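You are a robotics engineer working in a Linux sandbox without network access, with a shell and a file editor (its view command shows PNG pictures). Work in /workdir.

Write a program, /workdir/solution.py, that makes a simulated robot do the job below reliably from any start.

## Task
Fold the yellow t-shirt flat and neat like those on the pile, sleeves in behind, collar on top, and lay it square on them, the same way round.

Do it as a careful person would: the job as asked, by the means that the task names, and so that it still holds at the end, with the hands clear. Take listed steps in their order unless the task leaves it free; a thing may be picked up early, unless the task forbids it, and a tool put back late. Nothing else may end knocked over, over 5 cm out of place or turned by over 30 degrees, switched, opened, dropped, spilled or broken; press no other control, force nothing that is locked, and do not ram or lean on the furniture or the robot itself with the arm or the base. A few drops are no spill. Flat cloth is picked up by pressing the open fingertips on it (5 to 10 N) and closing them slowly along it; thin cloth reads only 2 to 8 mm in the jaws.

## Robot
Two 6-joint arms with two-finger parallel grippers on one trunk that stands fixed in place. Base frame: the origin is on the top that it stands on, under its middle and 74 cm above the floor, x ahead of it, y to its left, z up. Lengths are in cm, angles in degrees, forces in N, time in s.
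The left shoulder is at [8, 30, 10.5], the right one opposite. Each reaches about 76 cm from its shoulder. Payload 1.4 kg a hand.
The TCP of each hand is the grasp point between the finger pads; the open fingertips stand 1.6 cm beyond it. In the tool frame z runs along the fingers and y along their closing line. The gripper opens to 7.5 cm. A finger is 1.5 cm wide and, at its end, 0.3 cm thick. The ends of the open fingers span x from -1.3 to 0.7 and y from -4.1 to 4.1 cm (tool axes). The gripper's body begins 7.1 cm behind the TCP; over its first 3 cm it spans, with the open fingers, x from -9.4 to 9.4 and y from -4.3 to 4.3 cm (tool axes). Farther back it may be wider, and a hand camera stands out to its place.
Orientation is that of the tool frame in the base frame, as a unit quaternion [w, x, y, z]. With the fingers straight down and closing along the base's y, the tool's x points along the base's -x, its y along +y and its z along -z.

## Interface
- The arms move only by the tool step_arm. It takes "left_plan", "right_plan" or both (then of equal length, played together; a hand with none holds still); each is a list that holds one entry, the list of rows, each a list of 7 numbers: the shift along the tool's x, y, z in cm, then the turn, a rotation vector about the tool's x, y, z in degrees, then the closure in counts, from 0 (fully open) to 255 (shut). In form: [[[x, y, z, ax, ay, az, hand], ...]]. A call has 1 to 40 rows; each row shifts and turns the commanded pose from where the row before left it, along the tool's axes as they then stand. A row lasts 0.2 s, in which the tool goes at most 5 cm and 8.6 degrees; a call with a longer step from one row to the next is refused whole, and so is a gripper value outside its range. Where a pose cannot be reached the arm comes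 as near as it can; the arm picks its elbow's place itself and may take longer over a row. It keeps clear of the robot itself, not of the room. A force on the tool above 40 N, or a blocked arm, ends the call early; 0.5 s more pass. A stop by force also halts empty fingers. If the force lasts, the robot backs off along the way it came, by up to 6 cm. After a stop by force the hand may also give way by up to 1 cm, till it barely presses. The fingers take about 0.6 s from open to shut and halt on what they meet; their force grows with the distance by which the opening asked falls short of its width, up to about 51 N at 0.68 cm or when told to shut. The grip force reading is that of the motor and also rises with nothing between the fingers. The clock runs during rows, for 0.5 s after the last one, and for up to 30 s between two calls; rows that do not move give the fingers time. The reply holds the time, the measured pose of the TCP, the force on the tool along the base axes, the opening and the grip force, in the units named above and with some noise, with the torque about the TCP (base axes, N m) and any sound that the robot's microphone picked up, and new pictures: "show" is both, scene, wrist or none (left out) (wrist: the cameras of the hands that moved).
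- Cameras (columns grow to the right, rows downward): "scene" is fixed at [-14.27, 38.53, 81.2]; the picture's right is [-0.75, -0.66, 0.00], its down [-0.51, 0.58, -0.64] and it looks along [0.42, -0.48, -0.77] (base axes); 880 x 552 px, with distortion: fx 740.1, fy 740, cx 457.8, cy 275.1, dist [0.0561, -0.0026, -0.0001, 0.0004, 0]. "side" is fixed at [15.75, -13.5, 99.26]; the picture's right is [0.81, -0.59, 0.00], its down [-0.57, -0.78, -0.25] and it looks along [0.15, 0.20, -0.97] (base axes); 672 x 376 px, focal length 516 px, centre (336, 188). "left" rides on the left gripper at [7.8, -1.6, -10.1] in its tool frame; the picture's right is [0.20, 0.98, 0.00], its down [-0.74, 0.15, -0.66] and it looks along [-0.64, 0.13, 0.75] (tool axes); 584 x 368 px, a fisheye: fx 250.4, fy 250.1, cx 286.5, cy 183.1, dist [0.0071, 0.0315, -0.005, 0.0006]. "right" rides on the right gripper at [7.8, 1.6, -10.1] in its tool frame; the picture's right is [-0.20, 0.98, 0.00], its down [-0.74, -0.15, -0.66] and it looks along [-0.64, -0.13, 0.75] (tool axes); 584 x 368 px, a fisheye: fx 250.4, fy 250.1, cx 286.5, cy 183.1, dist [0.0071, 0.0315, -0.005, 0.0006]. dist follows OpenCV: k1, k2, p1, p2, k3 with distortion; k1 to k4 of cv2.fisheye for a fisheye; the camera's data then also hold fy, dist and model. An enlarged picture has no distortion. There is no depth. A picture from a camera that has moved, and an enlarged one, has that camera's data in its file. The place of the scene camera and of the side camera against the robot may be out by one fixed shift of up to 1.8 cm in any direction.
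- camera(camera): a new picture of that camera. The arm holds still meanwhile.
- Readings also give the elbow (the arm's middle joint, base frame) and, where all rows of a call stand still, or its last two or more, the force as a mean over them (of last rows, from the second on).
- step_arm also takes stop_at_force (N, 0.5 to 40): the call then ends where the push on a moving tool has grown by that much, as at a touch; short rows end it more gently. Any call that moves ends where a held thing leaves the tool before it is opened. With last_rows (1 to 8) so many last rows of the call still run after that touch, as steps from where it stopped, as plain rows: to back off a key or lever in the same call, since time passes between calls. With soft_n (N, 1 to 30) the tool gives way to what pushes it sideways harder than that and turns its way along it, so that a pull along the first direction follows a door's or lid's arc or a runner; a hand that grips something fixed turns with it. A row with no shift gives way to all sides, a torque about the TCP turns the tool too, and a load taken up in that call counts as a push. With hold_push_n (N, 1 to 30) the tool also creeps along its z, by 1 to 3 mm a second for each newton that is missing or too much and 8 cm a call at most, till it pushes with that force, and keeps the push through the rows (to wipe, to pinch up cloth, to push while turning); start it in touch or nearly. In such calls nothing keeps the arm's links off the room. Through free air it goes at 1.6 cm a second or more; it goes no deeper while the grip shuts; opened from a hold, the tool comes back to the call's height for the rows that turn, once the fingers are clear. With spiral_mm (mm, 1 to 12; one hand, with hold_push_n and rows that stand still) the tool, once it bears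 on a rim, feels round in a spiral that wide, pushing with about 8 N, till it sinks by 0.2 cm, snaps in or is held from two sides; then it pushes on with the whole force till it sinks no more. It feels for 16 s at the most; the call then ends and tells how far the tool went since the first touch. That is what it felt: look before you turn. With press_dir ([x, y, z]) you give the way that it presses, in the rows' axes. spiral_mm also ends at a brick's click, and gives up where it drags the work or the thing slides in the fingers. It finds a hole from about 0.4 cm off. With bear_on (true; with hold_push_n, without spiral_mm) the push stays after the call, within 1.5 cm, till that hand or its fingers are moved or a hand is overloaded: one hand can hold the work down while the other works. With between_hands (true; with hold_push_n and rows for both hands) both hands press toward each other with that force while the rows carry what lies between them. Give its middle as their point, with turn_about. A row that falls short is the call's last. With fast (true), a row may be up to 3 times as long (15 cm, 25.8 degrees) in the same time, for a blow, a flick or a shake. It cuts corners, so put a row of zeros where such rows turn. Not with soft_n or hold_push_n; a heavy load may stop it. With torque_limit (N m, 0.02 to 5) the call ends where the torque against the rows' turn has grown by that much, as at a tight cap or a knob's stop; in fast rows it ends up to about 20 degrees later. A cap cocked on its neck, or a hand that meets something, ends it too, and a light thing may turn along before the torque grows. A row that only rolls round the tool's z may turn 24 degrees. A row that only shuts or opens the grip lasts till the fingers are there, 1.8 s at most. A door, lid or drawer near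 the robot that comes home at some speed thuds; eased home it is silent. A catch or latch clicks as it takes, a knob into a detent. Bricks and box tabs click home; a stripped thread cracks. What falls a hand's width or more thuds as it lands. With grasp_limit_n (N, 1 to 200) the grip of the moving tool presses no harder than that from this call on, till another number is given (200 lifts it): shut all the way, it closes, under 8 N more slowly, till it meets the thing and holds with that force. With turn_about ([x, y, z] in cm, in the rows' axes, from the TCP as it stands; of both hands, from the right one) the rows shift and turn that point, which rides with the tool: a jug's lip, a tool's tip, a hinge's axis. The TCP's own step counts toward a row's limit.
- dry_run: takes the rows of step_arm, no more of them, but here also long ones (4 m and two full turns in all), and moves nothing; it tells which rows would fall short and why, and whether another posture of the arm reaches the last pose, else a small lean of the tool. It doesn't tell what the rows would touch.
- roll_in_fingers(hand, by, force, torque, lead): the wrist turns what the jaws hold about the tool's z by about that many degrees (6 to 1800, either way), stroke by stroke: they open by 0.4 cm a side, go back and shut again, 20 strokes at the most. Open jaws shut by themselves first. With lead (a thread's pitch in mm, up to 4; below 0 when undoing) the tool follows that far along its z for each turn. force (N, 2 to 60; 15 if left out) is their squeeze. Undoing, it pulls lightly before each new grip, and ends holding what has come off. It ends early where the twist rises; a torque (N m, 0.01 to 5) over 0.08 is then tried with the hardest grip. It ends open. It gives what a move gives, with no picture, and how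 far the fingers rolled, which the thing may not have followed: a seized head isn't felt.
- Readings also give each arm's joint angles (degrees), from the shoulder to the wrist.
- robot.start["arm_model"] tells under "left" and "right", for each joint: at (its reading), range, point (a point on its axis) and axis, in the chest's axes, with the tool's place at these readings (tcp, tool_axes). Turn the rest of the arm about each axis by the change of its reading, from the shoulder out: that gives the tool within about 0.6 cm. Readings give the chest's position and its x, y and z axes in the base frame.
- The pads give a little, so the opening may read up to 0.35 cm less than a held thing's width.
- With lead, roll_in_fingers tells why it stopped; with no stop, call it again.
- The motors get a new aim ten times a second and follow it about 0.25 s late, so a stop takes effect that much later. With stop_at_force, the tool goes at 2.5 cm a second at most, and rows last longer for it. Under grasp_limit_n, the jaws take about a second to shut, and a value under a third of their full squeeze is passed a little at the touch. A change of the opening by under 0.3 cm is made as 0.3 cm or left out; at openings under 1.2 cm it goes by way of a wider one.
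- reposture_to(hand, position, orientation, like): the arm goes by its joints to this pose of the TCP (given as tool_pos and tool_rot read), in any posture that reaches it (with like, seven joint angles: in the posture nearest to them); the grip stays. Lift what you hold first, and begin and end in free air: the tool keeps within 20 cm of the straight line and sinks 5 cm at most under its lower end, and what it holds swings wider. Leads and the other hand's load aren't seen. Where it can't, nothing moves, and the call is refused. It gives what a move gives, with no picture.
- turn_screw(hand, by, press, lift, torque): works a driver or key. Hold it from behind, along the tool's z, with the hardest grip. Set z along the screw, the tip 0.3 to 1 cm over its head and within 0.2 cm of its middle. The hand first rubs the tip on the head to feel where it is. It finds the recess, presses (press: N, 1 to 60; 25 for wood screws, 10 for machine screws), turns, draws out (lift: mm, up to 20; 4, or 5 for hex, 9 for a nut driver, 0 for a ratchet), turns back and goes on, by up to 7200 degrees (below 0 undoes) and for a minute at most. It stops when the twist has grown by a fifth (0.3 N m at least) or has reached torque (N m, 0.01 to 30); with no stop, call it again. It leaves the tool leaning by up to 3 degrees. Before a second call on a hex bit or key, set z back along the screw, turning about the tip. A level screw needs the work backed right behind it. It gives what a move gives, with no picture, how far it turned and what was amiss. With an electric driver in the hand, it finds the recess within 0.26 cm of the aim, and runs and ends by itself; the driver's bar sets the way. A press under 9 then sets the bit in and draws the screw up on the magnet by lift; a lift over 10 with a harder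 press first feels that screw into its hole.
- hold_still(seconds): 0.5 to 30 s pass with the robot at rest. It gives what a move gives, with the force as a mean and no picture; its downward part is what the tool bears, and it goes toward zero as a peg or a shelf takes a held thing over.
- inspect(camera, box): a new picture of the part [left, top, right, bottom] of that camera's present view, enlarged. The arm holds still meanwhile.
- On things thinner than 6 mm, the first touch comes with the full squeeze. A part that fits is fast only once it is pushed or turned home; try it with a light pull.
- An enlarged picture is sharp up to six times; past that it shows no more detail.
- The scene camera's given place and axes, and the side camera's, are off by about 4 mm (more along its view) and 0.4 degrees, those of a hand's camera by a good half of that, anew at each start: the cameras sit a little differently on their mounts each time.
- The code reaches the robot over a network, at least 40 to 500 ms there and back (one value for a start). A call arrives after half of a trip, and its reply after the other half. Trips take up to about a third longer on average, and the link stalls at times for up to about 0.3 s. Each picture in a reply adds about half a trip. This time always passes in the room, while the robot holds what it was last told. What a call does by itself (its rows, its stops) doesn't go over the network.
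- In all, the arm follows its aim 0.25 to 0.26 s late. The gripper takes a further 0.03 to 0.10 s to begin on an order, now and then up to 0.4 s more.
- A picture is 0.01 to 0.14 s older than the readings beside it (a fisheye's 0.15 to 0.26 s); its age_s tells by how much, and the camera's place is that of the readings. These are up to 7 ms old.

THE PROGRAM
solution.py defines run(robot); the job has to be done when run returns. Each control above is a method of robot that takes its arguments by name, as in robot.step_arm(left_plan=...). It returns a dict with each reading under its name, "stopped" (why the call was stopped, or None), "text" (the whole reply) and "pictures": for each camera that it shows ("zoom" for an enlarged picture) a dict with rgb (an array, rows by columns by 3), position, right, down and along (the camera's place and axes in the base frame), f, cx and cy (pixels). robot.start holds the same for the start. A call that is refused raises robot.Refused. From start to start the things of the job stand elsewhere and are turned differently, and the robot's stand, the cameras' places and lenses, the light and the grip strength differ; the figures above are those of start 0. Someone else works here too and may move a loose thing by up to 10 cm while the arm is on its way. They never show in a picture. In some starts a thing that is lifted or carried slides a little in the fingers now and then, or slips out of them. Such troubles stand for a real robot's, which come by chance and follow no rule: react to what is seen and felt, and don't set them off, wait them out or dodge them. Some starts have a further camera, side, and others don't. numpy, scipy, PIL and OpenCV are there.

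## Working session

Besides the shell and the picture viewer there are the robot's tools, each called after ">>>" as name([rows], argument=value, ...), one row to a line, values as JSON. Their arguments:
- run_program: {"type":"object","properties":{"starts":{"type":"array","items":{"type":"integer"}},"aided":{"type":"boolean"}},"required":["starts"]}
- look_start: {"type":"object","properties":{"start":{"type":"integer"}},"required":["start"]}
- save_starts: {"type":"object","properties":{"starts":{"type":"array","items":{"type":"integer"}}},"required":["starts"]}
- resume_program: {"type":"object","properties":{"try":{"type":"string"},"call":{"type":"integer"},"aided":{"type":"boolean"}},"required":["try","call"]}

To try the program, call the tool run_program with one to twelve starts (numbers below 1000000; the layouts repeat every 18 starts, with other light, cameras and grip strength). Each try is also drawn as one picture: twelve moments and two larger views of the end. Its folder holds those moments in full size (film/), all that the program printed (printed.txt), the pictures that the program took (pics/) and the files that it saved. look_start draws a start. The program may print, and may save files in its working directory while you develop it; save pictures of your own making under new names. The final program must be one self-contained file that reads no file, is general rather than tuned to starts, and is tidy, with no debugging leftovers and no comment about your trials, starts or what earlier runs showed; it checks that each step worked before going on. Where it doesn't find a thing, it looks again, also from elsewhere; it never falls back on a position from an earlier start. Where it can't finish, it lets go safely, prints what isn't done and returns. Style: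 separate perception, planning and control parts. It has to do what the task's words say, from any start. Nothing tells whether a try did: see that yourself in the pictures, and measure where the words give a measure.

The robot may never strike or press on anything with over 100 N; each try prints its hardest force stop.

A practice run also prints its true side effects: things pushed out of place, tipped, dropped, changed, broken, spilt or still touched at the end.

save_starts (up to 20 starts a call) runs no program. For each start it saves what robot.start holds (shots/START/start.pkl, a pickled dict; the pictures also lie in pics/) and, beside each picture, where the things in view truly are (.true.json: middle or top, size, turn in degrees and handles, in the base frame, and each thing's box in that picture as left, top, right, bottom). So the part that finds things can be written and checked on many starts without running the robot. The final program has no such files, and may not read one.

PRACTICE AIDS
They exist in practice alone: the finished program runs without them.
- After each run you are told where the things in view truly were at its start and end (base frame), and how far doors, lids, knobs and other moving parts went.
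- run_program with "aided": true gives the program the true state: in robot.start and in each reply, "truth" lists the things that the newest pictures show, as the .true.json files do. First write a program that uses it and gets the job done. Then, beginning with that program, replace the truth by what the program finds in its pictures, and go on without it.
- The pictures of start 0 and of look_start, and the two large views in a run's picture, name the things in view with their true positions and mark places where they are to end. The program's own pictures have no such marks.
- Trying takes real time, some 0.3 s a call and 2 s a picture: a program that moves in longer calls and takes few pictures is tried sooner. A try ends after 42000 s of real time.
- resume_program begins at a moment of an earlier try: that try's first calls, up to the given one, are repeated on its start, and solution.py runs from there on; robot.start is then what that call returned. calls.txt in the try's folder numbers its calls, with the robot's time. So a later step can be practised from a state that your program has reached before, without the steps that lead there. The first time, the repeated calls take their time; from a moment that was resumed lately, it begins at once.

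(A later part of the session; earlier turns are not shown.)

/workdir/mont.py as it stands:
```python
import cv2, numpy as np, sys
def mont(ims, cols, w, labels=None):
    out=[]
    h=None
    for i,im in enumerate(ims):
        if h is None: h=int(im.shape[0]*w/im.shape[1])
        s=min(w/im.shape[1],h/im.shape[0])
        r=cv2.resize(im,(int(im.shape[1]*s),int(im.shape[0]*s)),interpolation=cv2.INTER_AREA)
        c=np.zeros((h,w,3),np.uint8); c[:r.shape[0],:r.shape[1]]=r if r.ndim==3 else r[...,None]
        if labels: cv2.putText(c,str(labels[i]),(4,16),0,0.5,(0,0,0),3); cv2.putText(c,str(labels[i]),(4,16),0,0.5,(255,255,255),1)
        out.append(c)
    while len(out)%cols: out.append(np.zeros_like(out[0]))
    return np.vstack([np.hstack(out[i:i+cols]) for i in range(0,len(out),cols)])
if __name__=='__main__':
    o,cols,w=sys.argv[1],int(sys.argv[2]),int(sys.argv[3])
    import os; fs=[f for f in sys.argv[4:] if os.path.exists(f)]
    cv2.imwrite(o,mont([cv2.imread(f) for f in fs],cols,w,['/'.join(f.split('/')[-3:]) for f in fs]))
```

View /workdir/tmp/a.jpg

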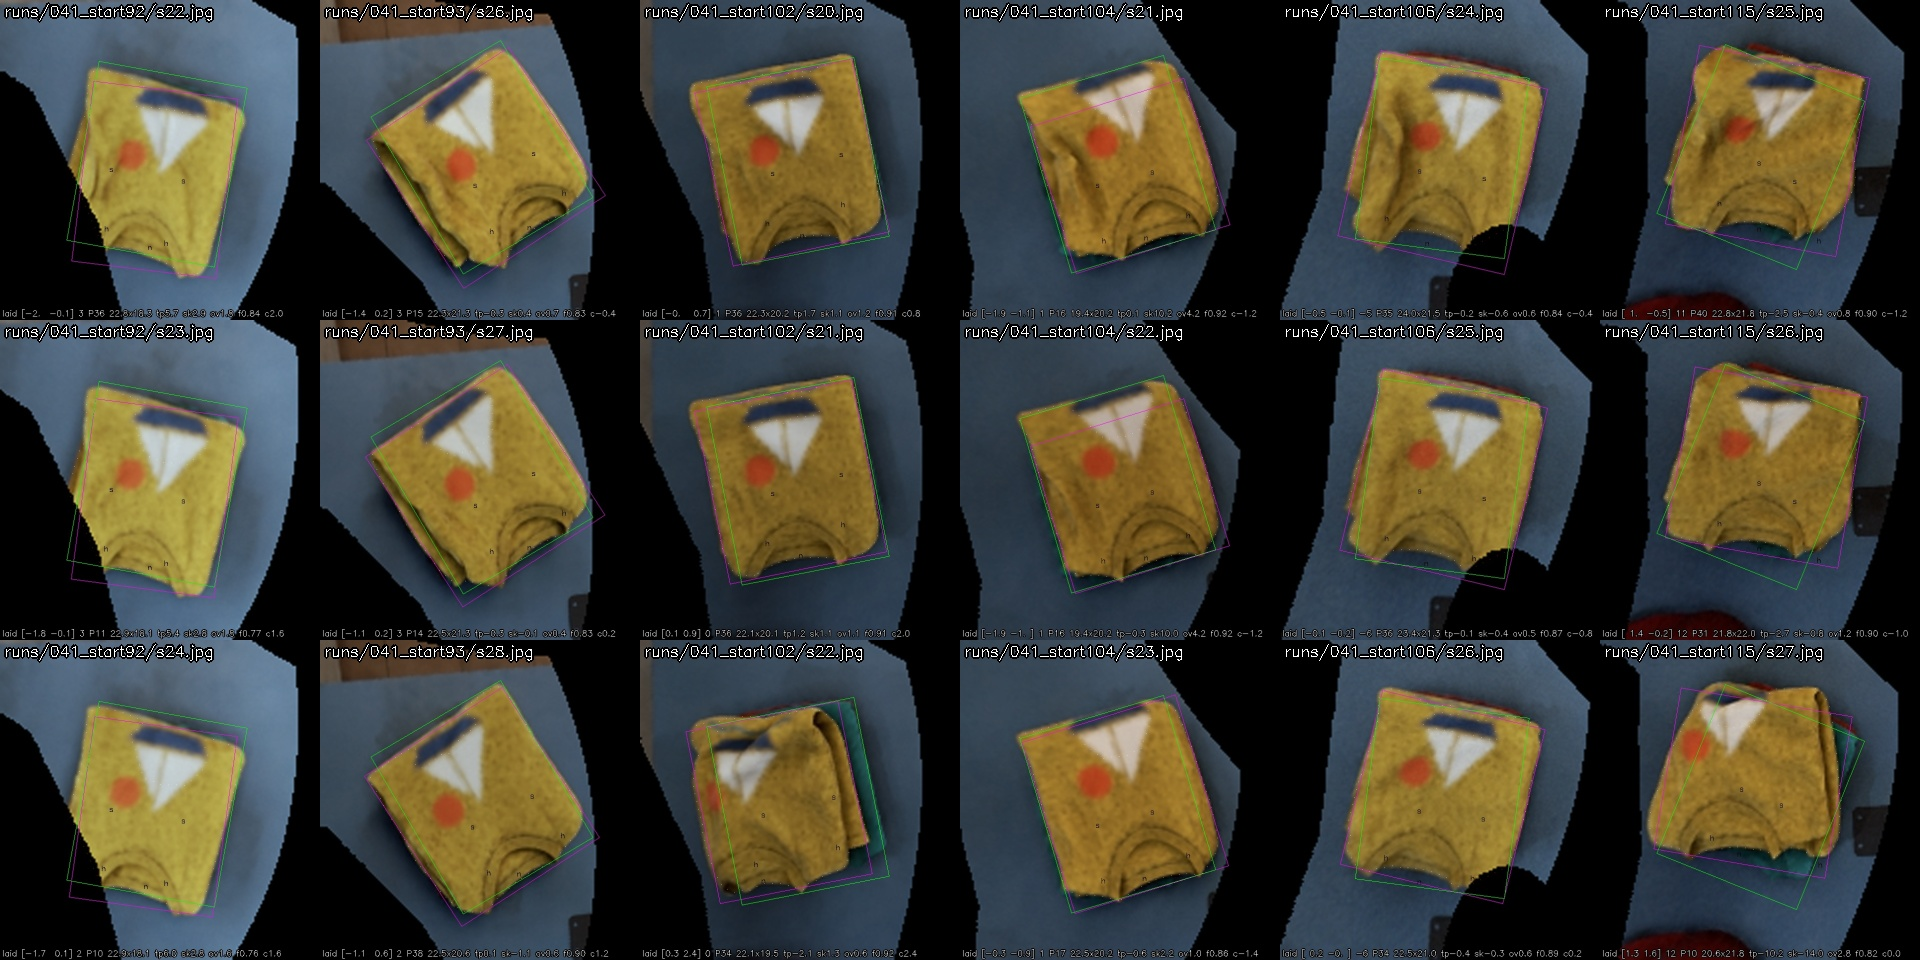

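```bash
cd /workdir && grep -H "NOTE z0" runs/041_start*/log.txt; grep -A2 "NOTE stroke 6.2" runs/041_start*/log.txt | grep aim | cut -c1-200; cat src/b_percept.py
```

```text
runs/041_start102/log.txt:NOTE z0 0.31290736672545166
runs/041_start103/log.txt:NOTE z0 1.2414770951352803
runs/041_start104/log.txt:NOTE z0 0.7835550004364091
runs/041_start106/log.txt:NOTE z0 0.5280270802531641
runs/041_start115/log.txt:NOTE z0 0.21140000507573858
runs/041_start92/log.txt:NOTE z0 0.31285331019063306
runs/041_start93/log.txt:NOTE z0 0.40887408560161803
runs/041_start102/log.txt-    left aim [  9.2  69.    6.2 101.2   0.    0.    4.5] err [0.5 0.1 0.1] w 4.46 F [-0.2, -4.3, -1.6]
runs/041_start103/log.txt-    left aim [ 19.6  45.    6.2 110.4   0.    0.    4.5] err [-0.4 -0.6 -0.2] w 4.51 F [-0.5, -1.2, -1.0]
runs/041_start104/log.txt-    left aim [ 12.9  59.3   6.2 106.6   0.    0.    4.5] err [ 0.4 -0.5  0.1] w 4.51 F [0.1, -3.2, -1.1]
runs/041_start106/log.txt-    left aim [25.4 50.4  6.2 82.2  0.   0.   4.5] err [-0.1 -0.4  0.2] w 4.51 F [-1.5, -2.8, -0.9]
runs/041_start115/log.txt-    left aim [13.9 65.1  6.2 67.9  0.   0.   4.5] err [-0.1  0.3  0.2] w 4.54 F [-1.2, -3.2, -0.8]
runs/041_start92/log.txt-    left aim [19.3 69.2  6.2 79.8  0.   0.   4.5] err [0.7 0.4 0.3] w 4.55 F [-0.8, -5.1, -2.0]
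runs/041_start93/log.txt-    left aim [ 14.6  61.4   6.2 120.4   0.    0.    4.5] err [ 0.6 -0.2  0.2] w 4.5 F [0.1, -3.1, -1.7]

# ======================================================================================
# Perception
# ======================================================================================

CELL = 0.25
GRID_ORIGIN = np.array([-20.0, -85.0])
GRID = GRID_ORIGIN + CELL * np.moveaxis(np.indices((340, 680)), 0, -1)
TABLE_TINT = 0.78, 1.21


def sampled(image, pixels):
    pixels = np.asarray(pixels, np.float32)
    rows = pixels.reshape(-1, pixels.shape[-2], 2)
    return cv2.remap(image, rows[..., 0], rows[..., 1], cv2.INTER_LINEAR).reshape(pixels.shape[:-1] + image.shape[2:])


def on_grid(layer, points):
    """Values of a plan-view layer at points of the table plane."""
    cells = np.clip(np.rint((np.asarray(points)[..., :2] - GRID_ORIGIN) / CELL).astype(int), 0, np.array(layer.shape[:2]) - 1)
    return layer[cells[..., 0], cells[..., 1]]


def grown(mask, by):
    """The mask widened by so many cm, or narrowed if that is negative."""
    disc = cv2.getStructuringElement(cv2.MORPH_ELLIPSE, (2 * int(round(abs(by) / CELL)) + 1,) * 2)
    return (cv2.dilate if by > 0 else cv2.erode)(mask.astype(np.uint8), disc) > 0


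def largest_patch(mask):
    labels, count = ndimage.label(mask)
    return labels == 1 + np.argmax(np.bincount(labels.ravel())[1:]) if count else mask


def hull_of(mask):
    corners = cv2.convexHull(cv2.findNonZero(mask.astype(np.uint8)))
    return cv2.fillConvexPoly(np.zeros(mask.shape, np.uint8), corners, 1) > 0


def depth_of(mask):
    """For each cell, how far it lies inside the mask."""
    return CELL * cv2.distanceTransform(mask.astype(np.uint8), cv2.DIST_L2, 5)


def area_of(mask):
    return np.count_nonzero(mask) * CELL ** 2


def balanced(rgb):
    """The picture without its colour cast, judged by the blue table."""
    r, g, b = (rgb[::4, ::4].reshape(-1, 3).astype(np.float32) + 4).T
    table = (r > 0.64 * g) & (r < 0.95 * g) & (b > g) & (b < 1.5 * g) & (b > 1.2 * r) & (g > 45) & (b < 250)
    if table.sum() < 200:
        return rgb
    gain = [TABLE_TINT[0] / np.median(r[table] / g[table]), 1, TABLE_TINT[1] / np.median(b[table] / g[table])]
    return np.clip(rgb * np.float32(gain / np.max(gain)), 0, 255).astype(np.uint8)


class Colours:
    """Colour classes of a picture, from ratios that do not depend on its brightness."""

    def __init__(self, rgb):
        r, g, b = np.moveaxis(cv2.GaussianBlur(rgb.astype(np.float32), (0, 0), 0.7) + 4, -1, 0)
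        self.value = np.maximum(np.maximum(r, g), b)
        self.yellow = (b < 0.58 * g) & (g > 0.62 * r) & (g < 1.06 * r) & (r > 35)
        self.warm = (b < 0.85 * g) & (g > 0.55 * r) & (g < 1.1 * r) & (r > 30)
        self.orange = (g < 0.58 * r) & (b < 0.5 * r) & (r > 60)
        self.teal = (r < 0.65 * g) & (b < 1.14 * g) & (b > 0.72 * g) & (g > 30)
        self.blue = (b > 1.08 * g) & (g > 1.08 * r) & (b > 1.27 * r) & (b > 35)
        self.pale = (b > 0.78 * g) & (r > 0.85 * b) & (g > 0.8 * r)


def camera_shift(view):
    """How far a fixed camera truly stands from its given place, judged by the dark plates under the arms."""
    points, normals = [], []
    for side in (1, -1):
        for x in np.arange(PLATE_X[0] + 0.6, PLATE_X[1] - 0.5, 0.4):
            points += [(x, side * PLATE_Y[0]), (x, side * PLATE_Y[1])]
            normals += [(0, -side), (0, side)]
        for y in np.r_[PLATE_Y[0] + np.arange(0.6, 7, 0.6), PLATE_Y[1] - np.arange(0.6, 7, 0.6)]:
            points += [(PLATE_X[0], side * y), (PLATE_X[1], side * y)]
            normals += [(-1, 0), (1, 0)]
    points, normals = at_height(points, 0.2), at_height(normals, 0.0)
    rgb = view.rgb.astype(np.float32)
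    blue = cv2.GaussianBlur(np.maximum(rgb[..., 2] - rgb[..., 0], 0), (0, 0), 0.7)
    dark = cv2.GaussianBlur((rgb.max(-1) < 110).astype(np.float32), (0, 0), 0.7)
    best = np.zeros(3)
    for span, step, gap in ((3.0, 0.5, 0.5), (0.6, 0.15, 0.25)):
        axis = np.arange(-span, span + 1e-6, step)
        shifts = best + grid_of(axis, axis, axis)
        inner = view.project(points - gap * normals - shifts[:, None])
        outer = view.project(points + gap * normals - shifts[:, None])
        score = (np.maximum(sampled(blue, outer) - sampled(blue, inner), 0) * sampled(dark, inner)).sum(1)
        best = shifts[np.argmax(score / max(score.max(), 1) - 0.004 * (shifts ** 2).sum(1))]
    return best


def unblocked(view, balls):
    """Picture mask that is 1 where none of the balls (x, y, z, radius) or the stand is in the way."""
    mask = view.clear.copy()
    stand = [(x - POLE_LEAN * z, y, z, 0.8 * radius) for x, y, top, radius in POSTS for z in np.arange(0, top + 1, 2.0)]
    for *centre, radius in [*balls, *stand]:
        depth = (centre - view.pos) @ view.axes[2]
        if depth > 1:
            pixel = view.project(centre)
            cv2.circle(mask, (int(pixel[0]), int(pixel[1])), int((radius + 0.7) * view.focal[0] / depth), 0, -1)
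    return mask


class PlanView:
    """The table from straight above, put together from several pictures; earlier ones take precedence."""

    def __init__(self, views, balls, z=0.4):
        self.rgb = np.zeros(GRID.shape[:2] + (3,), np.uint8)
        self.seen = np.zeros(GRID.shape[:2], bool)
        self.z = z
        for view in views:
            self.add(view, balls)

    def add(self, view, balls):
        pixels = view.project(at_height(GRID, self.z))
        new = (sampled(unblocked(view, balls), pixels) > 0.99) & ~self.seen
        self.rgb[new] = sampled(balanced(view.rgb), pixels)[new]
        self.seen |= new


def find_table(plan):
    """Front edge (x), right edge and left edge (y) of the blue top, as far as it is seen."""
    top = grown(grown(Colours(plan.rgb).blue & plan.seen, -1.5), 1.5)
    top &= largest_patch(grown(top, 12))
    edges = []
    for axis, way in ((0, 1), (1, -1), (1, 1)):
        ends = np.where(top, way * GRID[..., axis], -np.inf).max(axis)
        edges.append(way * np.sort(ends)[-int(8 / CELL)])
    return edges


@dataclass
class Outline:
    """The shirt from above: its region, its rim (anticlockwise, in steps of RIM_STEP, at height z) and its print."""
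    mask: np.ndarray
    rim: np.ndarray
    normals: np.ndarray
    sure: np.ndarray
    printed: np.ndarray
    z: float

    def corners(self, reach=3.0):
        """Indices of the rim's outward corners, with the angle and the inward direction along the whole rim."""
        count = int(reach / RIM_STEP)
        back, ahead = np.roll(self.rim, count, 0) - self.rim, np.roll(self.rim, -count, 0) - self.rim
        angle = (angle_of(back) - angle_of(ahead)) % 360
        sharpest = angle == ndimage.minimum_filter1d(angle, 2 * count - 1, mode="wrap")
        return np.flatnonzero(sharpest & (angle < 155) & self.sure), angle, heading(angle_of(ahead) + angle / 2)


RIM_STEP = 0.5


def outline_of(mask, seen, ink, z):
    contour = max(cv2.findContours(mask.astype(np.uint8), cv2.RETR_EXTERNAL, cv2.CHAIN_APPROX_NONE)[0], key=len)
    rim = ndimage.gaussian_filter1d(GRID_ORIGIN + CELL * contour[:, 0, ::-1], 1.2, axis=0, mode="wrap")
    rim = resampled(np.r_[rim, rim[:1]], RIM_STEP)
    normals = turned(unit(np.roll(rim, -2, 0) - np.roll(rim, 2, 0)), -90)
    return Outline(mask, rim, normals, on_grid(grown(seen, -0.75), rim), ink & grown(mask, -1.0), z)


def find_shirt(plan, table, folded=False):
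    """The outline of the yellow shirt on the table (a mask), or None. A folded one is taken to run straight where it is hidden."""
    colours = Colours(plan.rgb)
    core = grown(grown(colours.yellow & plan.seen & table, -0.25), 0.25)
    core &= largest_patch(grown(core, 1.5))
    if area_of(core) < 60:
        return None
    core = ndimage.binary_propagation(core, mask=colours.yellow & plan.seen & grown(table, 4))
    filled = ndimage.binary_fill_holes(core | (grown(core, 0.25) & colours.warm & table))
    bright = colours.value > 0.75 * np.median(colours.value[core])
    ink = (colours.pale & bright | colours.orange) & plan.seen & grown(grown(filled, 4), -4)
    ink = grown(grown(ink, -0.25), 0.25) & grown(table, -0.5)
    mask = largest_patch(ndimage.binary_fill_holes(grown(grown(filled | ink, 0.25), -0.25)))
    if folded:
        mask |= hull_of(mask) & ~plan.seen
    return outline_of(mask, plan.seen, ink | colours.blue, plan.z)


@dataclass
class Frame:
    """A shirt's own axes on the table: from the middle of its collar end, x runs down its length."""
    origin: np.ndarray
    angle: float

    def place(self, points):
        return self.origin + turned(points, self.angle)

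    def local(self, points):
        return turned(np.asarray(points)[..., :2] - self.origin, -self.angle)


@dataclass
class Match(Frame):
    """A placing of the flat pattern on an outline; fit tells for each pattern point how well it lies on the rim."""
    fit: np.ndarray
    score: float


def likely_placings(pattern, rim, normals, count=70):
    """Origins and angles of the pattern that many pairs of like-turned rim and pattern points vote for."""
    turn = angle_of(normals)[:, None] - angle_of(pattern.normals)
    corner = rim.min(0) - 35
    size = (rim.max(0) + 36 - corner).astype(int)
    found = []
    for angle in range(0, 360, 4):
        i, j = np.nonzero(np.abs(wrapped(turn - angle)) < 12)
        cells = np.rint(rim[i] - turned(pattern.points[j] - pattern.middle, angle) - corner).astype(int)
        weight = 1 / np.sqrt(np.bincount(pattern.edge))[pattern.edge[j]]
        votes = np.bincount(cells[:, 0] * size[1] + cells[:, 1], weight, size.prod()).reshape(size)
        votes = cv2.GaussianBlur(votes.astype(np.float32), (0, 0), 0.8)
        peaks = np.argwhere((votes == cv2.dilate(votes, np.ones((5, 5)))) & (votes > 0.75 * votes.max()))
        found += [(votes[tuple(p)], *(corner + p - turned(pattern.middle, angle)), angle) for p in peaks]
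    found = np.array(sorted(found, reverse=True)[:count])
    return found[:, 1:3], found[:, 3]


def settle(points, normals, outline, origins, angles, tolerance=0.7):
    """Shifts and turns each placing of a shape till it lies best on the rim. Returns origins, angles and the fit of each point."""
    rim = outline.rim[outline.sure]
    tree = cKDTree(np.c_[rim, 3 * outline.normals[outline.sure]])
    for slack in np.maximum([1.5, 1.2, 0.9, 0, 0, 0], tolerance):
        arms, facing = turned(points, angles[:, None]), turned(normals, angles[:, None])
        gap, nearest = tree.query(np.concatenate([origins[:, None] + arms, 3 * facing], -1), distance_upper_bound=3)
        fit = np.exp(-0.5 * (gap / slack) ** 2)
        miss = ((rim[nearest % len(rim)] - origins[:, None] - arms) * facing).sum(-1)
        slope = np.concatenate([facing, (turned(arms, 90) * facing).sum(-1, keepdims=True)], -1)
        step = np.linalg.solve(np.einsum("kn,kni,knj->kij", fit, slope, slope) + np.diag([1, 1, 100]),
                               np.einsum("kn,kni->ki", fit * miss, slope)[..., None])[..., 0]
        origins, angles = origins + step[:, :2], angles + np.degrees(step[:, 2])
    return origins, angles, np.minimum(1.25 * fit, 1)


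def match_pattern(pattern, outline, print_bonus=3.0):
    """The distinct ways in which part of the pattern fits the outline, best first."""
    placings = likely_placings(pattern, outline.rim[outline.sure], outline.normals[outline.sure])
    cloth, ink = GRID[::6, ::6][outline.mask[::6, ::6]], GRID[outline.printed]
    matches = []
    for origin, angle, row in zip(*settle(pattern.points, pattern.normals, outline, *placings)):
        match = Match(origin, angle, row, 0.0)
        edges = (np.sqrt(np.bincount(pattern.edge, row) + 1) - 1).sum()
        corners = (row[pattern.corners - 2] * row[pattern.corners + 1]).sum()
        match.score = 2 * edges + 2 * corners + 8 * (pattern.outside(match.local(cloth)) < 0.5).mean()
        if len(ink) > 50 and length(match.local(ink.mean(0)) - PRINT) < 5:
            match.score += print_bonus
        matches.append(match)
    distinct = []
    for match in sorted(matches, key=lambda m: -m.score):
        if all(abs(wrapped(match.angle - m.angle)) > 15 or length(match.origin - m.origin) > 6 for m in distinct):
            distinct.append(match)
    return distinct


def recognise(outline):
    """The match of the open pattern, if one is clearly the best; else None."""
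    best, *others = match_pattern(OPEN, outline)
    return best if best.score > max([25.5] + [match.score for match in others]) + 2.5 else None


def follow(frame, before, part, after, shift):
    """The frame of a part of the rim (a mask of its points) that should have moved by about this shift; None if it lies elsewhere."""
    origins, angles, fit = settle(frame.local(before.rim[part]), turned(before.normals[part], -frame.angle), after,
                                  frame.origin + np.outer([1.0, 0.5, 0.0], shift), np.full(3, frame.angle))
    best = np.argmax(fit.sum(1) - np.arange(3))
    return Frame(origins[best], angles[best]) if fit[best].sum() * RIM_STEP > 10 else None


def print_area(outline, frame):
    """How much of the print shows, where it belongs."""
    return area_of(outline.printed & (length(frame.local(GRID) - PRINT) < 9))


def local_shift(outline, frame, part, reach):
    """How far a part of the pattern (a mask of its points) has to be shifted, in the frame's axes, to lie on the rim."""
    axis = np.arange(-reach, reach + 0.01, 0.2)
    shifts = grid_of(axis, axis)
    tree = cKDTree(np.c_[frame.local(outline.rim), turned(outline.normals, -frame.angle)])
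    gaps = tree.query(np.c_[OPEN.points, OPEN.normals][part] + np.c_[shifts, 0 * shifts][:, None])[0]
    return shifts[np.argmin(np.minimum(gaps, 1.2).mean(1) + 0.01 * length(shifts))]


@dataclass
class Slab(Frame):
    """A folded shirt as a rectangle, with what spoils that shape."""
    length: float = FOLDED_LENGTH
    width: float = FOLDED_WIDTH
    taper: float = 0.0
    skew: float = 0.0
    overhang: float = 0.0
    fill: float = 1.0
    collar: float = 0.0

    def middle(self):
        return self.place([self.length / 2, 0])

    def moved(self, middle, angle):
        return replace(self, origin=middle - self.length / 2 * heading(angle), angle=angle)

    def rim(self):
        """The points of the folded pattern, scaled to its size."""
        return FOLDED.points * [self.length / FOLDED_LENGTH, self.width / FOLDED_WIDTH]

    def distance(self, other):
        """About how far the corners of another slab lie from where they would if it lay square on this one."""
        return length(other.middle() - self.middle()) + 0.2 * abs(wrapped(other.angle - self.angle))

    def edge_errors(self, rim):
        """How far a rim's least and greatest x and y, in this slab's frame, lie from its own edges."""
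        local = self.local(rim)
        return np.r_[local.min(0), local.max(0)] - [0, -self.width / 2, self.length, self.width / 2]

    def flaw(self, wanted_length):
        """Its worst fault, as a multiple of what is allowed."""
        faults = [self.length - wanted_length, self.width - FOLDED_WIDTH, self.taper, self.skew, self.overhang, 1 - self.fill, self.collar]
        return (np.abs(faults) / [1.8, 2.0, 2.8, 2.8, 1.5, 0.11, 2.2]).max()

    def outside(self, points):
        """How far points lie outside the rectangle; negative inside it."""
        size = np.array([self.length, self.width])
        return (abs(self.local(points) - [self.length / 2, 0]) - size / 2).max(-1)


def median_line(x, y):
    """Slope and offset of a line through points, unmoved by a few strays."""
    i, j = np.nonzero(x[:, None] - x > 3)
    slope = np.median((y[i] - y[j]) / (x[i] - x[j])) if len(i) else 0.0
    return slope, np.median(y - slope * x)


def folded_edge(outline, frame, side):
    """How far a shirt's folded side lies from its middle line at the collar and at the hem, and by how much it bulges."""
    (x, y), facing = (frame.local(outline.rim) * [1, side]).T, side * turned(outline.normals, -frame.angle)[:, 1]
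    slope, offset = median_line(x[facing > 0.8], y[facing > 0.8])
    return offset + slope * np.array([0, SHIRT_LENGTH]), (y - slope * x - offset).max()


def fit_slab(outline, angle):
    """The rectangle of a folded shirt whose length runs from the collar roughly in this direction."""
    frame = Frame(GRID[outline.mask].mean(0), angle)
    for _ in range(3):
        (x, y), facing = frame.local(outline.rim).T, turned(outline.normals, -frame.angle)
        sides = [(side * facing[:, 1] > 0.8) & (side * y > 0) for side in (1, -1)]
        (left_slope, left), (right_slope, right) = (median_line(x[side], y[side]) for side in sides)
        frame = Frame(frame.place([0, (left + right) / 2]), frame.angle + np.degrees((left_slope + right_slope) / 2))
    end = (facing[:, 0] > 0.8) & (x > 0)
    skew, far = median_line(y[end], x[end])
    near = np.sort(x)[2]
    slab = Slab(frame.place([near, 0]), frame.angle, far - near, left - right)
    slab.taper, slab.skew = (left_slope - right_slope) * slab.length, skew * slab.width
    slab.overhang = slab.outside(outline.rim).max()
    slab.fill = outline.mask[slab.outside(GRID) < 0].mean()
    slab.collar = local_shift(outline, slab, length(OPEN.points) < 7.5, 4.6)[1]
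    return slab


def relocate(slab, outline):
    """The slab, moved onto an outline that shows part of it; None if there is no such outline near it."""
    if outline is None or outline.sure.sum() < 20:
        return None
    tries = grid_of(*2 * [np.arange(-6, 7, 3)], np.arange(-20, 21, 10))
    middles, angles, fit = settle(slab.rim() - [slab.length / 2, 0], FOLDED.normals, outline,
                                  slab.middle() + tries[:, :2], slab.angle + tries[:, 2], 1.5)
    best = np.argmax(fit.sum(1))
    log("NOTE relocate", fit[best].mean().round(2), (fit[best].sum() / outline.sure.sum() / RIM_STEP).round(2))  # dev
    return slab.moved(middles[best], angles[best]) if fit[best].sum() > max(22, 0.55 * outline.sure.sum() * RIM_STEP) else None


def pile_outline(plan):
    """The outline of the teal shirt on top of the pile, or None."""
    colours = Colours(plan.rgb)
    teal = grown(grown(colours.teal & plan.seen, -0.25), 0.25)
    teal &= largest_patch(grown(grown(teal, -0.5), 3))
    if area_of(teal) < 40:
        return None
    ink = colours.pale & (colours.value > 1.1 * np.median(colours.value[teal])) | colours.orange
    outline = outline_of(hull_of(teal), plan.seen & ~colours.yellow & grown(teal, 3), ink, plan.z)
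    return outline if outline.sure.sum() > 20 else None


def find_pile(plan, angle=None):
    """The match of the folded pattern that agrees best with the pile's rim and print, and roughly with this angle; or None."""
    outline = pile_outline(plan)
    matches = match_pattern(FOLDED, outline, 12.0) if outline else []
    return next((match for match in matches if angle is None or abs(wrapped(match.angle - angle)) < 40), None)


def camera_error(view, pile):
    """The correction of a hand camera's pose with which the pile appears in its true shape and at its known place."""
    outline = pile_outline(PlanView([view], [], PILE_RIM_HEIGHT))
    pixels = view.project(at_height(outline.rim[outline.sure], outline.z))

    def misfit(change):
        return np.r_[FOLDED.outside(pile.local(view.corrected(change).on_plane(pixels, outline.z))), 0.08 * change]

    def slopes(change):
        return np.array([misfit(change + step) - misfit(change - step) for step in np.eye(6) / 4]).T * 2

    return optimize.least_squares(misfit, np.zeros(6), slopes, loss="soft_l1", f_scale=0.5, max_nfev=20).x


def moved_pile(plan, pile):
    """Where the pile now stands if it shows well outside its known place; else None."""
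    beside = pile.outside(GRID)
    stray = grown(Colours(plan.rgb).teal & plan.seen & (beside > 1.5) & (beside < 14), -0.5)
    return find_pile(plan, pile.angle) if area_of(stray) > 12 else None
```

```bash
cd /workdir && python mont.py tmp/a.jpg 3 584 runs/041_start92/h05.jpg runs/041_start103/h05.jpg runs/041_start106/h05.jpg runs/041_start92/s01.jpg  runs/041_start103/s01.jpg runs/041_start106/s01.jpg
```

```text
(no output)
```

View /workdir/tmp/a.jpg

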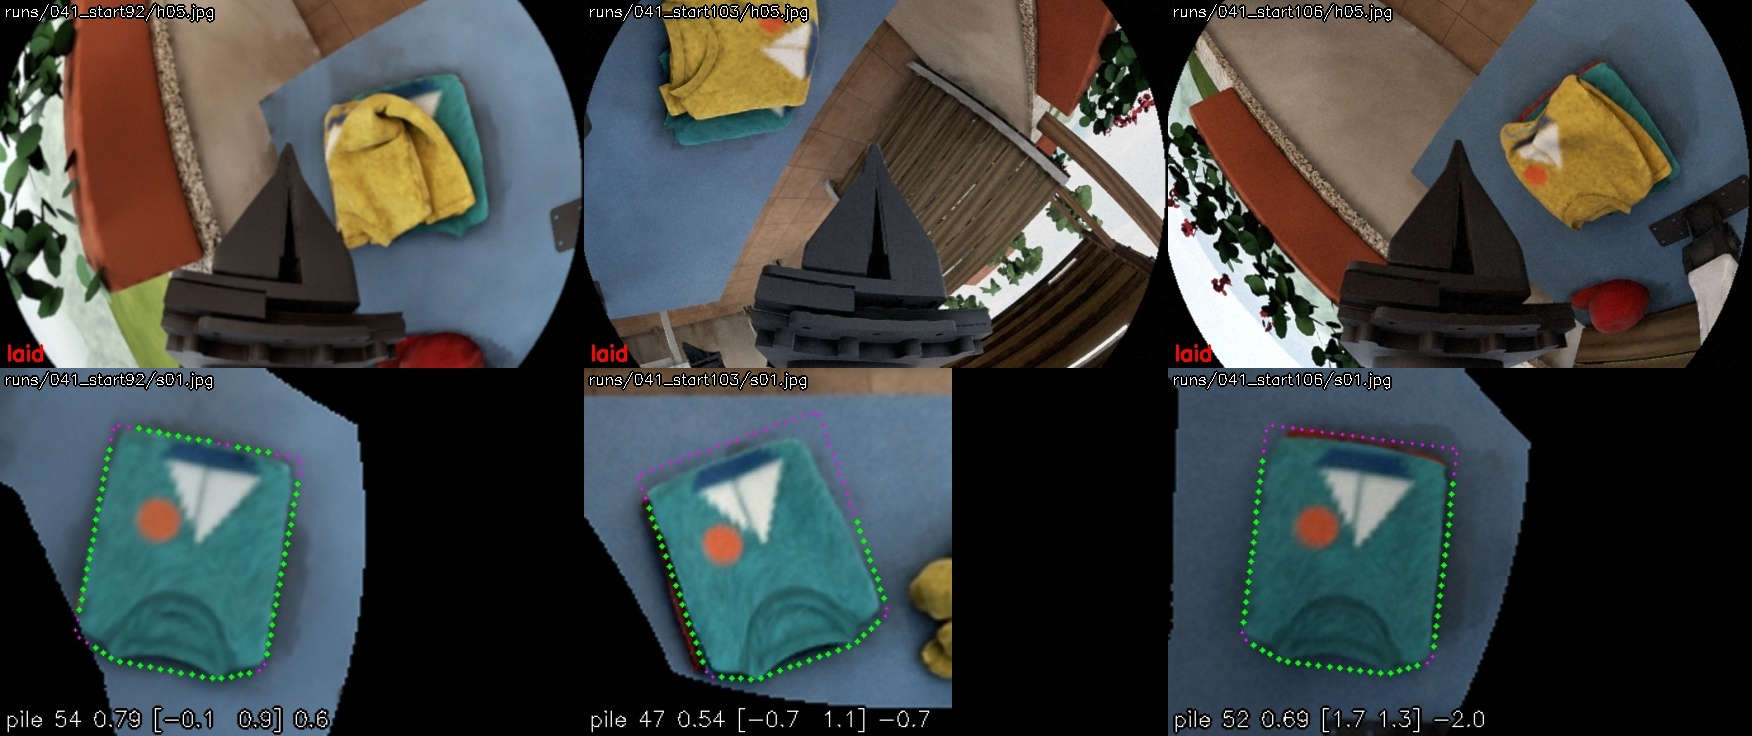

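```bash
cd /workdir && for s in 92 93 94 95 97 102 103 104 106 107 115 117; do echo "--- $s"; grep -E "^== s|TROUBLE|NOTE flaw|NOTE near" runs/041_start$s/log.txt | grep -vE "pile|close|laid" | sed -E 's/\[\(array.*//; s/\[\]//' | tr '\n' ';' | sed 's/== //g; s/NOTE //g'; echo; done
```

```text
--- 92
s03 corner None A255 P0 w0 t12 ;s04 corner None A403 P0 w0 t30 ;s05 corner None A522 P2 w0 t43 ;s06 corner None A728 P7 w1 t61 ;s07 side 47 A1282 P42 w2 t80 ;s08 side 49 A1178 P0 w5 t98 ;s09 fold 55 A1130 P10 w8 t116 ;s10 first ;near 9.9 9.0 0.4;flaw 0.38;s11 first ;near 9.8 9.6 0.2;flaw 0.2;flaw 0.44;s12 track [ 1.6 -0.3] 1.1 for [2.  0.2] ;s13 strip ;flaw 0.45;s14 strip ;flaw 0.36;s15 track [-0.9 -0.9] 1.4 for [-0.8 -2. ] ;s16 packet ;flaw 0.41;
--- 93
s04 corner None A264 P0 w0 t15 ;s05 corner None A411 P0 w0 t33 ;s06 corner None A426 P0 w0 t46 ;s07 corner None A408 P0 w0 t60 ;s08 corner None A504 P22 w0 t74 ;s09 corner 31 A741 P20 w1 t94 ;s10 side 33 A981 P0 w4 t115 ;s11 shoulder 38 A1112 P44 w7 t140 ;s12 fold 41 A1176 P0 w10 t158 ;s13 fold 49 A1160 P34 w12 t180 ;s14 first ;near 10.1 10.7 0.2;flaw 0.61;s15 first ;near 9.8 10.7 0.3;flaw 0.63;flaw 0.6;s16 track [ 1.9 -0.1] 0.2 for [ 2.  -0.2] ;s17 strip ;flaw 0.45;s18 strip ;flaw 0.58;s19 track [-1.5  1.2] -2.2 for [-0.8  2. ] ;s20 packet ;flaw 0.54;
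--- 94
s03 corner None A268 P0 w0 t10 ;s04 corner None A389 P5 w0 t24 ;s05 corner None A475 P0 w0 t37 ;s06 corner None A520 P0 w0 t50 ;s07 corner 47 A1106 P37 w1 t68 ;s08 side 46 A1084 P0 w4 t89 ;TROUBLE a pose was out of reach;s09 shoulder 47 A1086 P0 w4 t97 ;s10 corner None A1051 P0 w7 t120 ;s11 side 32 A824 P0 w8 t141 ;s12 side 57 A1291 P44 w11 t159 ;s13 fold 48 A1127 P0 w14 t175 ;s14 fold 54 A1179 P32 w16 t196 ;s15 first ;near 9.3 10.1 0.3;flaw 0.32;s16 first ;near 9.1 10.7 0.4;flaw 0.61;flaw 0.88;s17 track [2.2 0.1] 0.1 for [2.  0.2] ;s18 strip ;flaw 1.63;s19 corner None A737 P0 winf t238 ;s20 corner None A486 P0 w0 t256 ;s21 corner 35 A969 P0 w1 t274 ;s22 side 48 A1161 P18 w4 t290 ;TROUBLE a pose was out of reach;s23 shoulder 48 A1161 P19 w4 t298 ;TROUBLE stopped in row 5 (right hand): the arm was blocked; the commanded pose is now the measured one;TROUBLE resync left;TROUBLE resync right;
--- 95
s04 corner None A253 P0 w0 t12 ;s05 corner None A365 P0 w0 t25 ;s06 corner None A346 P0 w0 t37 ;s07 corner None A357 P0 w0 t49 ;s08 corner None A505 P0 w0 t61 ;s09 corner None A745 P0 w1 t79 ;s10 corner None A771 P4 w2 t97 ;s11 corner None A477 P3 w3 t114 ;s12 corner None A528 P0 w0 t127 ;s13 corner None A822 P0 w1 t149 ;s14 side 37 A1222 P0 w2 t172 ;s15 fold 39 A958 P0 w5 t190 ;s16 fold 46 A1123 P0 w7 t210 ;s17 fold 46 A1112 P30 w9 t230 ;s18 first ;near 7.6 9.1 0.3;flaw 1.15;s19 fold 40 A1088 P0 w11 t251 ;s20 fold 44 A1090 P34 w13 t272 ;s21 first ;near 7.9 9.1 0.2;flaw 0.95;s22 first ;near 8.0 9.4 0.3;flaw 0.9;flaw 1.37;
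--- 97
s04 corner None A281 P0 w0 t11 ;s05 corner None A464 P3 w0 t24 ;s06 corner None A596 P30 w0 t36 ;s07 corner None A809 P0 w1 t54 ;s08 side 42 A1065 P2 w2 t74 ;s09 side 40 A1244 P0 w5 t93 ;s10 fold 47 A1032 P0 w8 t109 ;s11 fold 49 A1164 P0 w10 t130 ;s12 fold 51 A1166 P25 w12 t150 ;s13 first ;near 8.7 10.6 0.3;flaw 0.74;s14 first ;near 9.1 10.9 0.3;flaw 0.72;flaw 0.61;s15 track [1.  0.3] -1.1 for [ 2.  -0.1] ;s16 strip ;flaw 0.3;s17 strip ;flaw 0.49;s18 track [-0.7  1.3] -1.4 for [-0.8  2. ] ;s19 packet ;flaw 0.6;s22 corner None A421 P0 winf t225 ;s23 corner None A379 P0 w0 t244 ;s24 corner None A499 P0 w0 t256 ;s25 side 49 A1046 P0 w1 t272 ;s26 fold 44 A1114 P21 w4 t291 ;TROUBLE a hand holds only one layer;
--- 102
s03 corner None A263 P0 w0 t10 ;s04 corner None A419 P2 w0 t23 ;s05 corner None A553 P26 w0 t36 ;s06 side 40 A795 P0 w1 t54 ;s07 fold 46 A1156 P0 w4 t72 ;s08 fold 49 A1150 P20 w6 t93 ;s09 first ;near 10.0 9.3 0.3;flaw 0.37;s10 first ;near 9.9 9.8 0.3;flaw 0.31;flaw 0.61;s11 track [1.2 0.6] -1.5 for [ 2.  -0.2] ;s12 strip ;flaw 0.82;s13 strip ;flaw 0.64;s14 track [-1.1  1.2] -1.1 for [-0.8  2. ] ;s15 packet ;flaw 0.64;
--- 103
s03 corner None A256 P0 w0 t13 ;s04 corner None A398 P0 w0 t27 ;s05 corner None A446 P0 w0 t41 ;s06 side 39 A867 P0 w1 t61 ;s07 side 38 A994 P0 w4 t79 ;s08 fold 58 A1281 P45 w7 t98 ;s09 first ;near 9.1 9.8 0.2;flaw 0.29;s10 first ;near 9.2 9.7 0.3;flaw 0.21;flaw 0.84;s11 track [1.9 0.4] -1.3 for [ 2.  -0.1] ;s12 strip ;flaw 0.74;s13 strip ;flaw 0.75;s14 track [-1.5  1.8] -2.3 for [-0.7  2.1] ;s15 packet ;flaw 0.49;
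--- 104
s04 corner None A255 P0 w0 t18 ;s05 corner None A381 P3 w0 t33 ;s06 corner None A639 P36 w0 t48 ;s07 corner None A683 P0 w1 t70 ;s08 fold 59 A1418 P0 w2 t90 ;s09 fold 50 A1164 P25 w4 t114 ;s10 first ;near 9.3 9.0 0.2;flaw 0.25;flaw 0.42;s11 track [ 3.  -0.5] 1.5 for [2. 0.] ;s12 strip ;flaw 0.37;s13 strip ;flaw 0.54;s14 track [-1.3  1.5] -2.5 for [-0.7  2.1] ;s15 packet ;flaw 0.64;
--- 106
s03 corner None A295 P0 w0 t11 ;s04 corner None A423 P0 w0 t25 ;TROUBLE a hand holds no cloth;s05 corner None A415 P0 w0 t33 ;s06 corner None A530 P0 w0 t48 ;s07 side 38 A936 P0 w1 t66 ;s08 side 31 A1000 P0 w4 t85 ;s09 fold 49 A1221 P26 w7 t104 ;s10 first ;near 11.4 11.1 0.3;flaw 1.2;s11 fold 49 A1246 P0 w9 t126 ;s12 fold 52 A1191 P37 w11 t149 ;s13 first ;near 10.2 10.6 0.2;flaw 0.56;s14 first ;near 10.0 10.8 0.2;flaw 0.7;flaw 0.65;s15 track [ 2.3 -0. ] 0.3 for [ 2.  -0.2] ;s16 strip ;flaw 0.55;s17 strip ;flaw 0.45;s18 track [-1.9  1.6] -4.0 for [-0.7  2.1] ;s19 packet ;flaw 0.74;
--- 107
s03 corner None A270 P0 w0 t15 ;s04 corner None A401 P0 w0 t34 ;s05 corner None A537 P0 w0 t48 ;s06 corner None A490 P0 w0 t62 ;s07 side 45 A1084 P0 w1 t84 ;s08 side 44 A1241 P43 w4 t107 ;s09 fold 49 A1179 P0 w7 t126 ;s10 fold 48 A1152 P30 w9 t149 ;TROUBLE a hand holds only one layer;s11 fold 45 A1105 P31 w9 t164 ;s12 first ;near 8.2 10.9 0.4;flaw 1.06;s13 side 42 A1158 P0 w11 t187 ;s14 corner 34 A1056 P18 w14 t214 ;s15 corner None A1061 P0 w17 t235 ;s16 corner None A615 P0 w0 t254 ;s17 side 46 A1100 P0 w1 t276 ;s18 side 43 A1113 P7 w4 t296 ;
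--- 115
s04 corner None A275 P0 w0 t12 ;s05 corner None A414 P3 w0 t26 ;s06 corner None A573 P17 w0 t38 ;s07 corner None A739 P0 w1 t56 ;s08 side 37 A1189 P0 w2 t75 ;s09 side 46 A1345 P0 w5 t92 ;s10 fold 51 A1332 P0 w8 t110 ;s11 fold 48 A1190 P24 w10 t131 ;s12 first ;near 10.4 10.8 0.3;flaw 0.65;s13 first ;near 10.3 10.9 0.4;flaw 0.74;flaw 0.78;s14 track [2. 0.] -0.2 for [ 2.  -0.1] ;s15 strip ;flaw 0.3;s16 strip ;flaw 0.38;s17 track [-1.4  1.5] -2.2 for [-0.7  2.1] ;s18 packet ;flaw 0.82;
--- 117
s03 corner None A261 P0 w0 t9 ;s04 corner None A443 P0 w0 t22 ;s05 corner None A496 P0 w0 t34 ;s06 side 49 A977 P5 w1 t53 ;s07 side 38 A1082 P0 w4 t70 ;s08 shoulder 42 A1171 P27 w7 t87 ;s09 side 36 A1127 P0 w10 t103 ;s10 fold 40 A1140 P8 w13 t119 ;s11 first ;near 8.0 9.4 0.3;flaw 0.88;s12 first ;near 8.3 10.0 0.4;flaw 0.74;flaw 1.36;s13 fold 37 A1093 P0 w15 t148 ;s14 sleeve 40 A1086 P42 w17 t169 ;s15 corner None A412 P0 w0 t182 ;s16 corner 33 A1009 P0 w1 t198 ;s17 corner 34 A1005 P0 w4 t215 ;s18 shoulder 40 A896 P0 w7 t232 ;TROUBLE a hand does not get where it should;s19 side 40 A896 P0 w7 t244 ;s20 side 41 A1092 P16 w10 t260 ;s21 shoulder 40 A1133 P0 w13 t277 ;s22 sleeve 37 A1120 P42 w16 t294 ;
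```

```bash
cd /workdir && grep -A22 "== s19" runs/041_start97/log.txt | cut -c1-220; echo; grep -B8 -A3 "TROUBLE" runs/041_start94/log.txt | grep -v truth | cut -c1-330; grep -B12 "TROUBLE" runs/041_start117/log.txt | grep -v truth| cut -c1-330
```

```text
== s19 packet []
NOTE flaw 0.6
t=221.0 rows 10 sim 3.1 real 2 
    left aim [ 27.3  49.8  28.6 114.6  30.   15.    0. ] err [-0.2 -0.1 -0.3] w 0.0 F [-0.2, -0.3, 0.5]
      picture 46 left t=None
== s20 pile 54 0.74 [0.9 1.2] 3.1 []
t=223.1 rows 6 sim 2.1 real 1 
    left aim [13.8 47.5  9.2 68.1 -3.7 -9.3  0. ] err [ 0.2  0.  -0.1] w 0.0 F [-0.7, -1.6, -0.9]
      picture 47 left t=None
NOTE relocate 0.49 0.91
== s21 pile [-0.5  1.5] 3.2 []
NOTE correction [0.3 2.4 1.  1.6 0.3 0.9]
t=224.8 rows 4 sim 1.7 real 1 
    left aim [ 31.   42.   14.  -10.    0.    0.    4.5] err [ 0.1 -0.6 -0.3] w 4.5 F [-2.3, -1.9, -1.9]
    right aim [ 31.  -42.   14.   10.    0.    0.    4.5] err [-0.   0.3  0. ] w 4.56 F [-4.1, 2.1, -2.2]
NOTE turnover (1, 45, 0, np.float64(16.5))
STEP carry 224.8
NOTE berth [ 24.7 -32.6] 127.3154696935469
STEP open_up 224.8
      picture 48 side t=None
      picture 49 scene t=None
== s22 corner None A421 P0 winf t225 [(array([38.5, -2.6]), 62, np.float64(6.0))]
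t=233.2 rows 7 sim 8.4 real 6 

== s08 side 46 A1084 P0 w4 t89 [(array([12.8, 17.5]), -38, np.float64(5.0)), (array([43.6,  9.7]), 92, np.float64(5.0))]
t=92.1 rows 8 sim 2.9 real 3 
    left aim [  12.8   17.5    2.5 -128.    -0.    -0.     5. ] err [-0.3  0.5  0.5] w 5.06 F [-0.6, -0.7, 2.0]
    right aim [43.6  9.7  2.5  1.6 22.5  0.6  5. ] err [-0.5 -0.6  0.6] w 4.99 F [-3.7, -5.6, -3.0]
t=93.7 rows 9 sim 1.6 real 21  left hand out of reach, approached as far as the arm can: row 4 (row 4: the arm would meet the robot's body; short by 0.7 cm and 0.0 degrees)
    left aim [  12.8   17.5    3.  -128.    -0.    -0.     0. ] err [-0.1 -0.1 -2.1] w 5.06 F [0.4, -0.4, 2.2]
    right aim [43.6  9.7  3.   1.6 22.5  0.6  0. ] err [ 0.1  0.  -2.3] w 4.99 F [-4.2, -5.3, 4.2]
TROUBLE a pose was out of reach
t=97.4 rows 12 sim 3.7 real 29 
    left aim [ 31.   42.   14.  -10.    0.    0.    4.5] err [-0.1 -0.1  0.1] w 4.46 F [-3.3, -0.9, -1.6]
    right aim [ 31.  -42.   14.   10.    0.    0.    4.5] err [ 0.1  0.2 -1.2] w 4.4 F [1.9, -0.2, 0.4]
--
t=293.8 rows 10 sim 3.4 real 4 
    left aim [ 44.8 -16.    2.5 -13.7  36.4  -8.9   5. ] err [-0.2  0.2 -0.1] w 4.83 F [-3.9, 6.1, -1.3]
    right aim [ 13.3 -19.1   2.5 131.3  -0.    0.    5. ] err [-0.3  0.2 -0.7] w 5.12 F [0.5, -0.6, 1.2]
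t=294.7 rows 9 sim 0.9 real 5  right hand out of reach, approached as far as the arm can: row 1 (row 1: the arm would meet the robot's body; short by 0.5 cm and 0.0 degrees)
    left aim [ 44.8 -16.    3.  -13.7  36.4  -8.9   0. ] err [ 0.1 -0.2 -1. ] w 4.83 F [2.2, -2.6, 2.9]
    right aim [ 13.3 -19.1   3.  131.3  -0.    0.    0. ] err [-0.2  0.3 -1.5] w 5.12 F [1.1, -0.2, 1.2]
TROUBLE a pose was out of reach
t=298.2 rows 14 sim 3.5 real 13 
    left aim [ 31.   42.   14.  -10.    0.    0.    4.5] err [ 0.5 -0.3 -0.4] w 4.54 F [1.8, 0.5, 2.4]
    right aim [ 31.  -42.   14.   10.    0.    0.    4.5] err [-0.1 -0.2 -0.1] w 4.51 F [-3.7, -0.2, -1.8]
--
t=308.6 rows 9 sim 7.3 real 71 
    left aim [ 47.5  14.    3.  -34.8  18.5 -12.8   0. ] err [-0.7 -0.3 -1.2] w 0.37 F [-2.4, 0.8, -1.7]
    right aim [ 15.   19.9   3.  119.1 -21.9  39.3   0. ] err [ 0.8  0.3 -1.7] w 0.35 F [0.3, -0.7, -1.5]
t=310.1 rows 10 sim 1.5 real 13 stopped in row 5 (right hand): the arm was blocked; the commanded pose is now the measured one the left forearm leant on something, up to 11 N stops so far: 1 stopped in row 5 (right hand): the arm was blocked; the commanded pose is now the measured one
    left aim [33.  18.  41.  65.5  0.   0.   0. ] err [ 13.1  -4.1 -28.3] w 0.37 F [0.1, 1.0, -0.1]
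    right aim [ 33.  -18.   41.  144.4   0.    0.    0. ] err [-15.1  36.9 -28. ] w 0.35 F [-0.1, 0.7, 0.5]
TROUBLE stopped in row 5 (right hand): the arm was blocked; the commanded pose is now the measured one
t=313.2 rows 12 sim 3.1 real 29  stops so far: 1
    left aim [ 30.   13.2   4.  -20.    0.    0.    0. ] err [ 0.3  0.2 -0.3] w 0.37 F [0.1, 0.4, 0.4]
    right aim [ 30.  -14.8   4.   20.    0.    0.    0. ] err [-1.3  0.9 -0.6] w 0.34 F [-0.1, 2.2, 0.7]
t=315.8 rows 8 sim 2.6 real 19  stops so far: 1
    left aim [ 31.   42.   14.  -10.    0.    0.    4.5] err [ 1.2  0.7 -1.8] w 4.51 F [-0.1, 0.6, -2.0]
    right aim [ 31.  -42.   14.   10.    0.    0.    4.5] err [-0.1  0.5 -2.3] w 4.51 F [0.8, -1.3, -0.1]
TROUBLE resync left
t=316.9 rows 2 sim 1.1 real 1  stops so far: 1
    left aim [ 31.   42.   14.  -10.    0.    0.    4.5] err [ 0.1 -0.   0. ] w 4.51 F [-0.4, 0.2, -2.5]
TROUBLE resync right
t=318.0 rows 2 sim 1.1 real 1  stops so far: 1
    right aim [ 31.  -42.   14.   10.    0.    0.    4.5] err [-0.1  0.3 -0.3] w 4.51 F [-0.6, 0.6, -2.1]
STEP open_up 318.0
      picture 41 side t=None
      picture 42 scene t=None
== s18 shoulder 40 A896 P0 w7 t232 [(array([37.7, -0.2]), 16, np.float64(5.0)), (array([ 12.2, -18.7]), 224, np.float64(5.0))]
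t=234.7 rows 10 sim 3.1 real 2  right hand out of reach, approached as far as the arm can: row 10 (row 10: the arm would meet the robot's body; short by 0.6 cm and 0.0 degrees)
    left aim [ 37.7  -0.2   2.5 -73.7   0.   -0.    5. ] err [-0.3  0.   0.8] w 4.84 F [0.1, 0.1, 0.9]
    right aim [ 12.2 -18.7   2.5 133.8  -0.    0.    5. ] err [ 0.  -0.2  0.7] w 4.91 F [2.5, 0.5, 0.9]
t=237.4 rows 10 sim 2.7 real 2  right hand out of reach, approached as far as the arm can: row 10 (row 10: the arm would meet the robot's body; short by 1.6 cm and 1.0 degrees)
    left aim [ 37.7  -0.2   2.5 -73.7   0.   -0.    5. ] err [ 0.2 -0.1  0. ] w 4.84 F [-0.9, 0.0, 0.6]
    right aim [ 12.2 -18.7   2.5 133.8  -0.    0.    5. ] err [0.  0.3 1.4] w 4.91 F [2.0, 0.0, 1.7]
t=240.3 rows 11 sim 2.9 real 2  right hand out of reach, approached as far as the arm can: row 11 (row 11: the arm would meet the robot's body; short by 2.0 cm and 1.0 degrees)
    left aim [ 37.7  -0.2   2.5 -73.7   0.   -0.    5. ] err [-0.2  0.2  0. ] w 4.84 F [-1.3, -0.7, 1.4]
    right aim [ 12.2 -18.7   2.5 133.8  -0.    0.    5. ] err [ 0.1 -0.   2. ] w 4.91 F [2.0, 0.7, 1.2]
TROUBLE a hand does not get where it should
```

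```bash
cd /workdir && python mont.py tmp/a.jpg 4 480 runs/041_start94/s{08,16,18,22,23}.jpg runs/041_start95/s{17,18,22}.jpg runs/041_start97/s{19,21}.jpg runs/041_start117/s{12,18}.jpg
```

```text
(no output)
```

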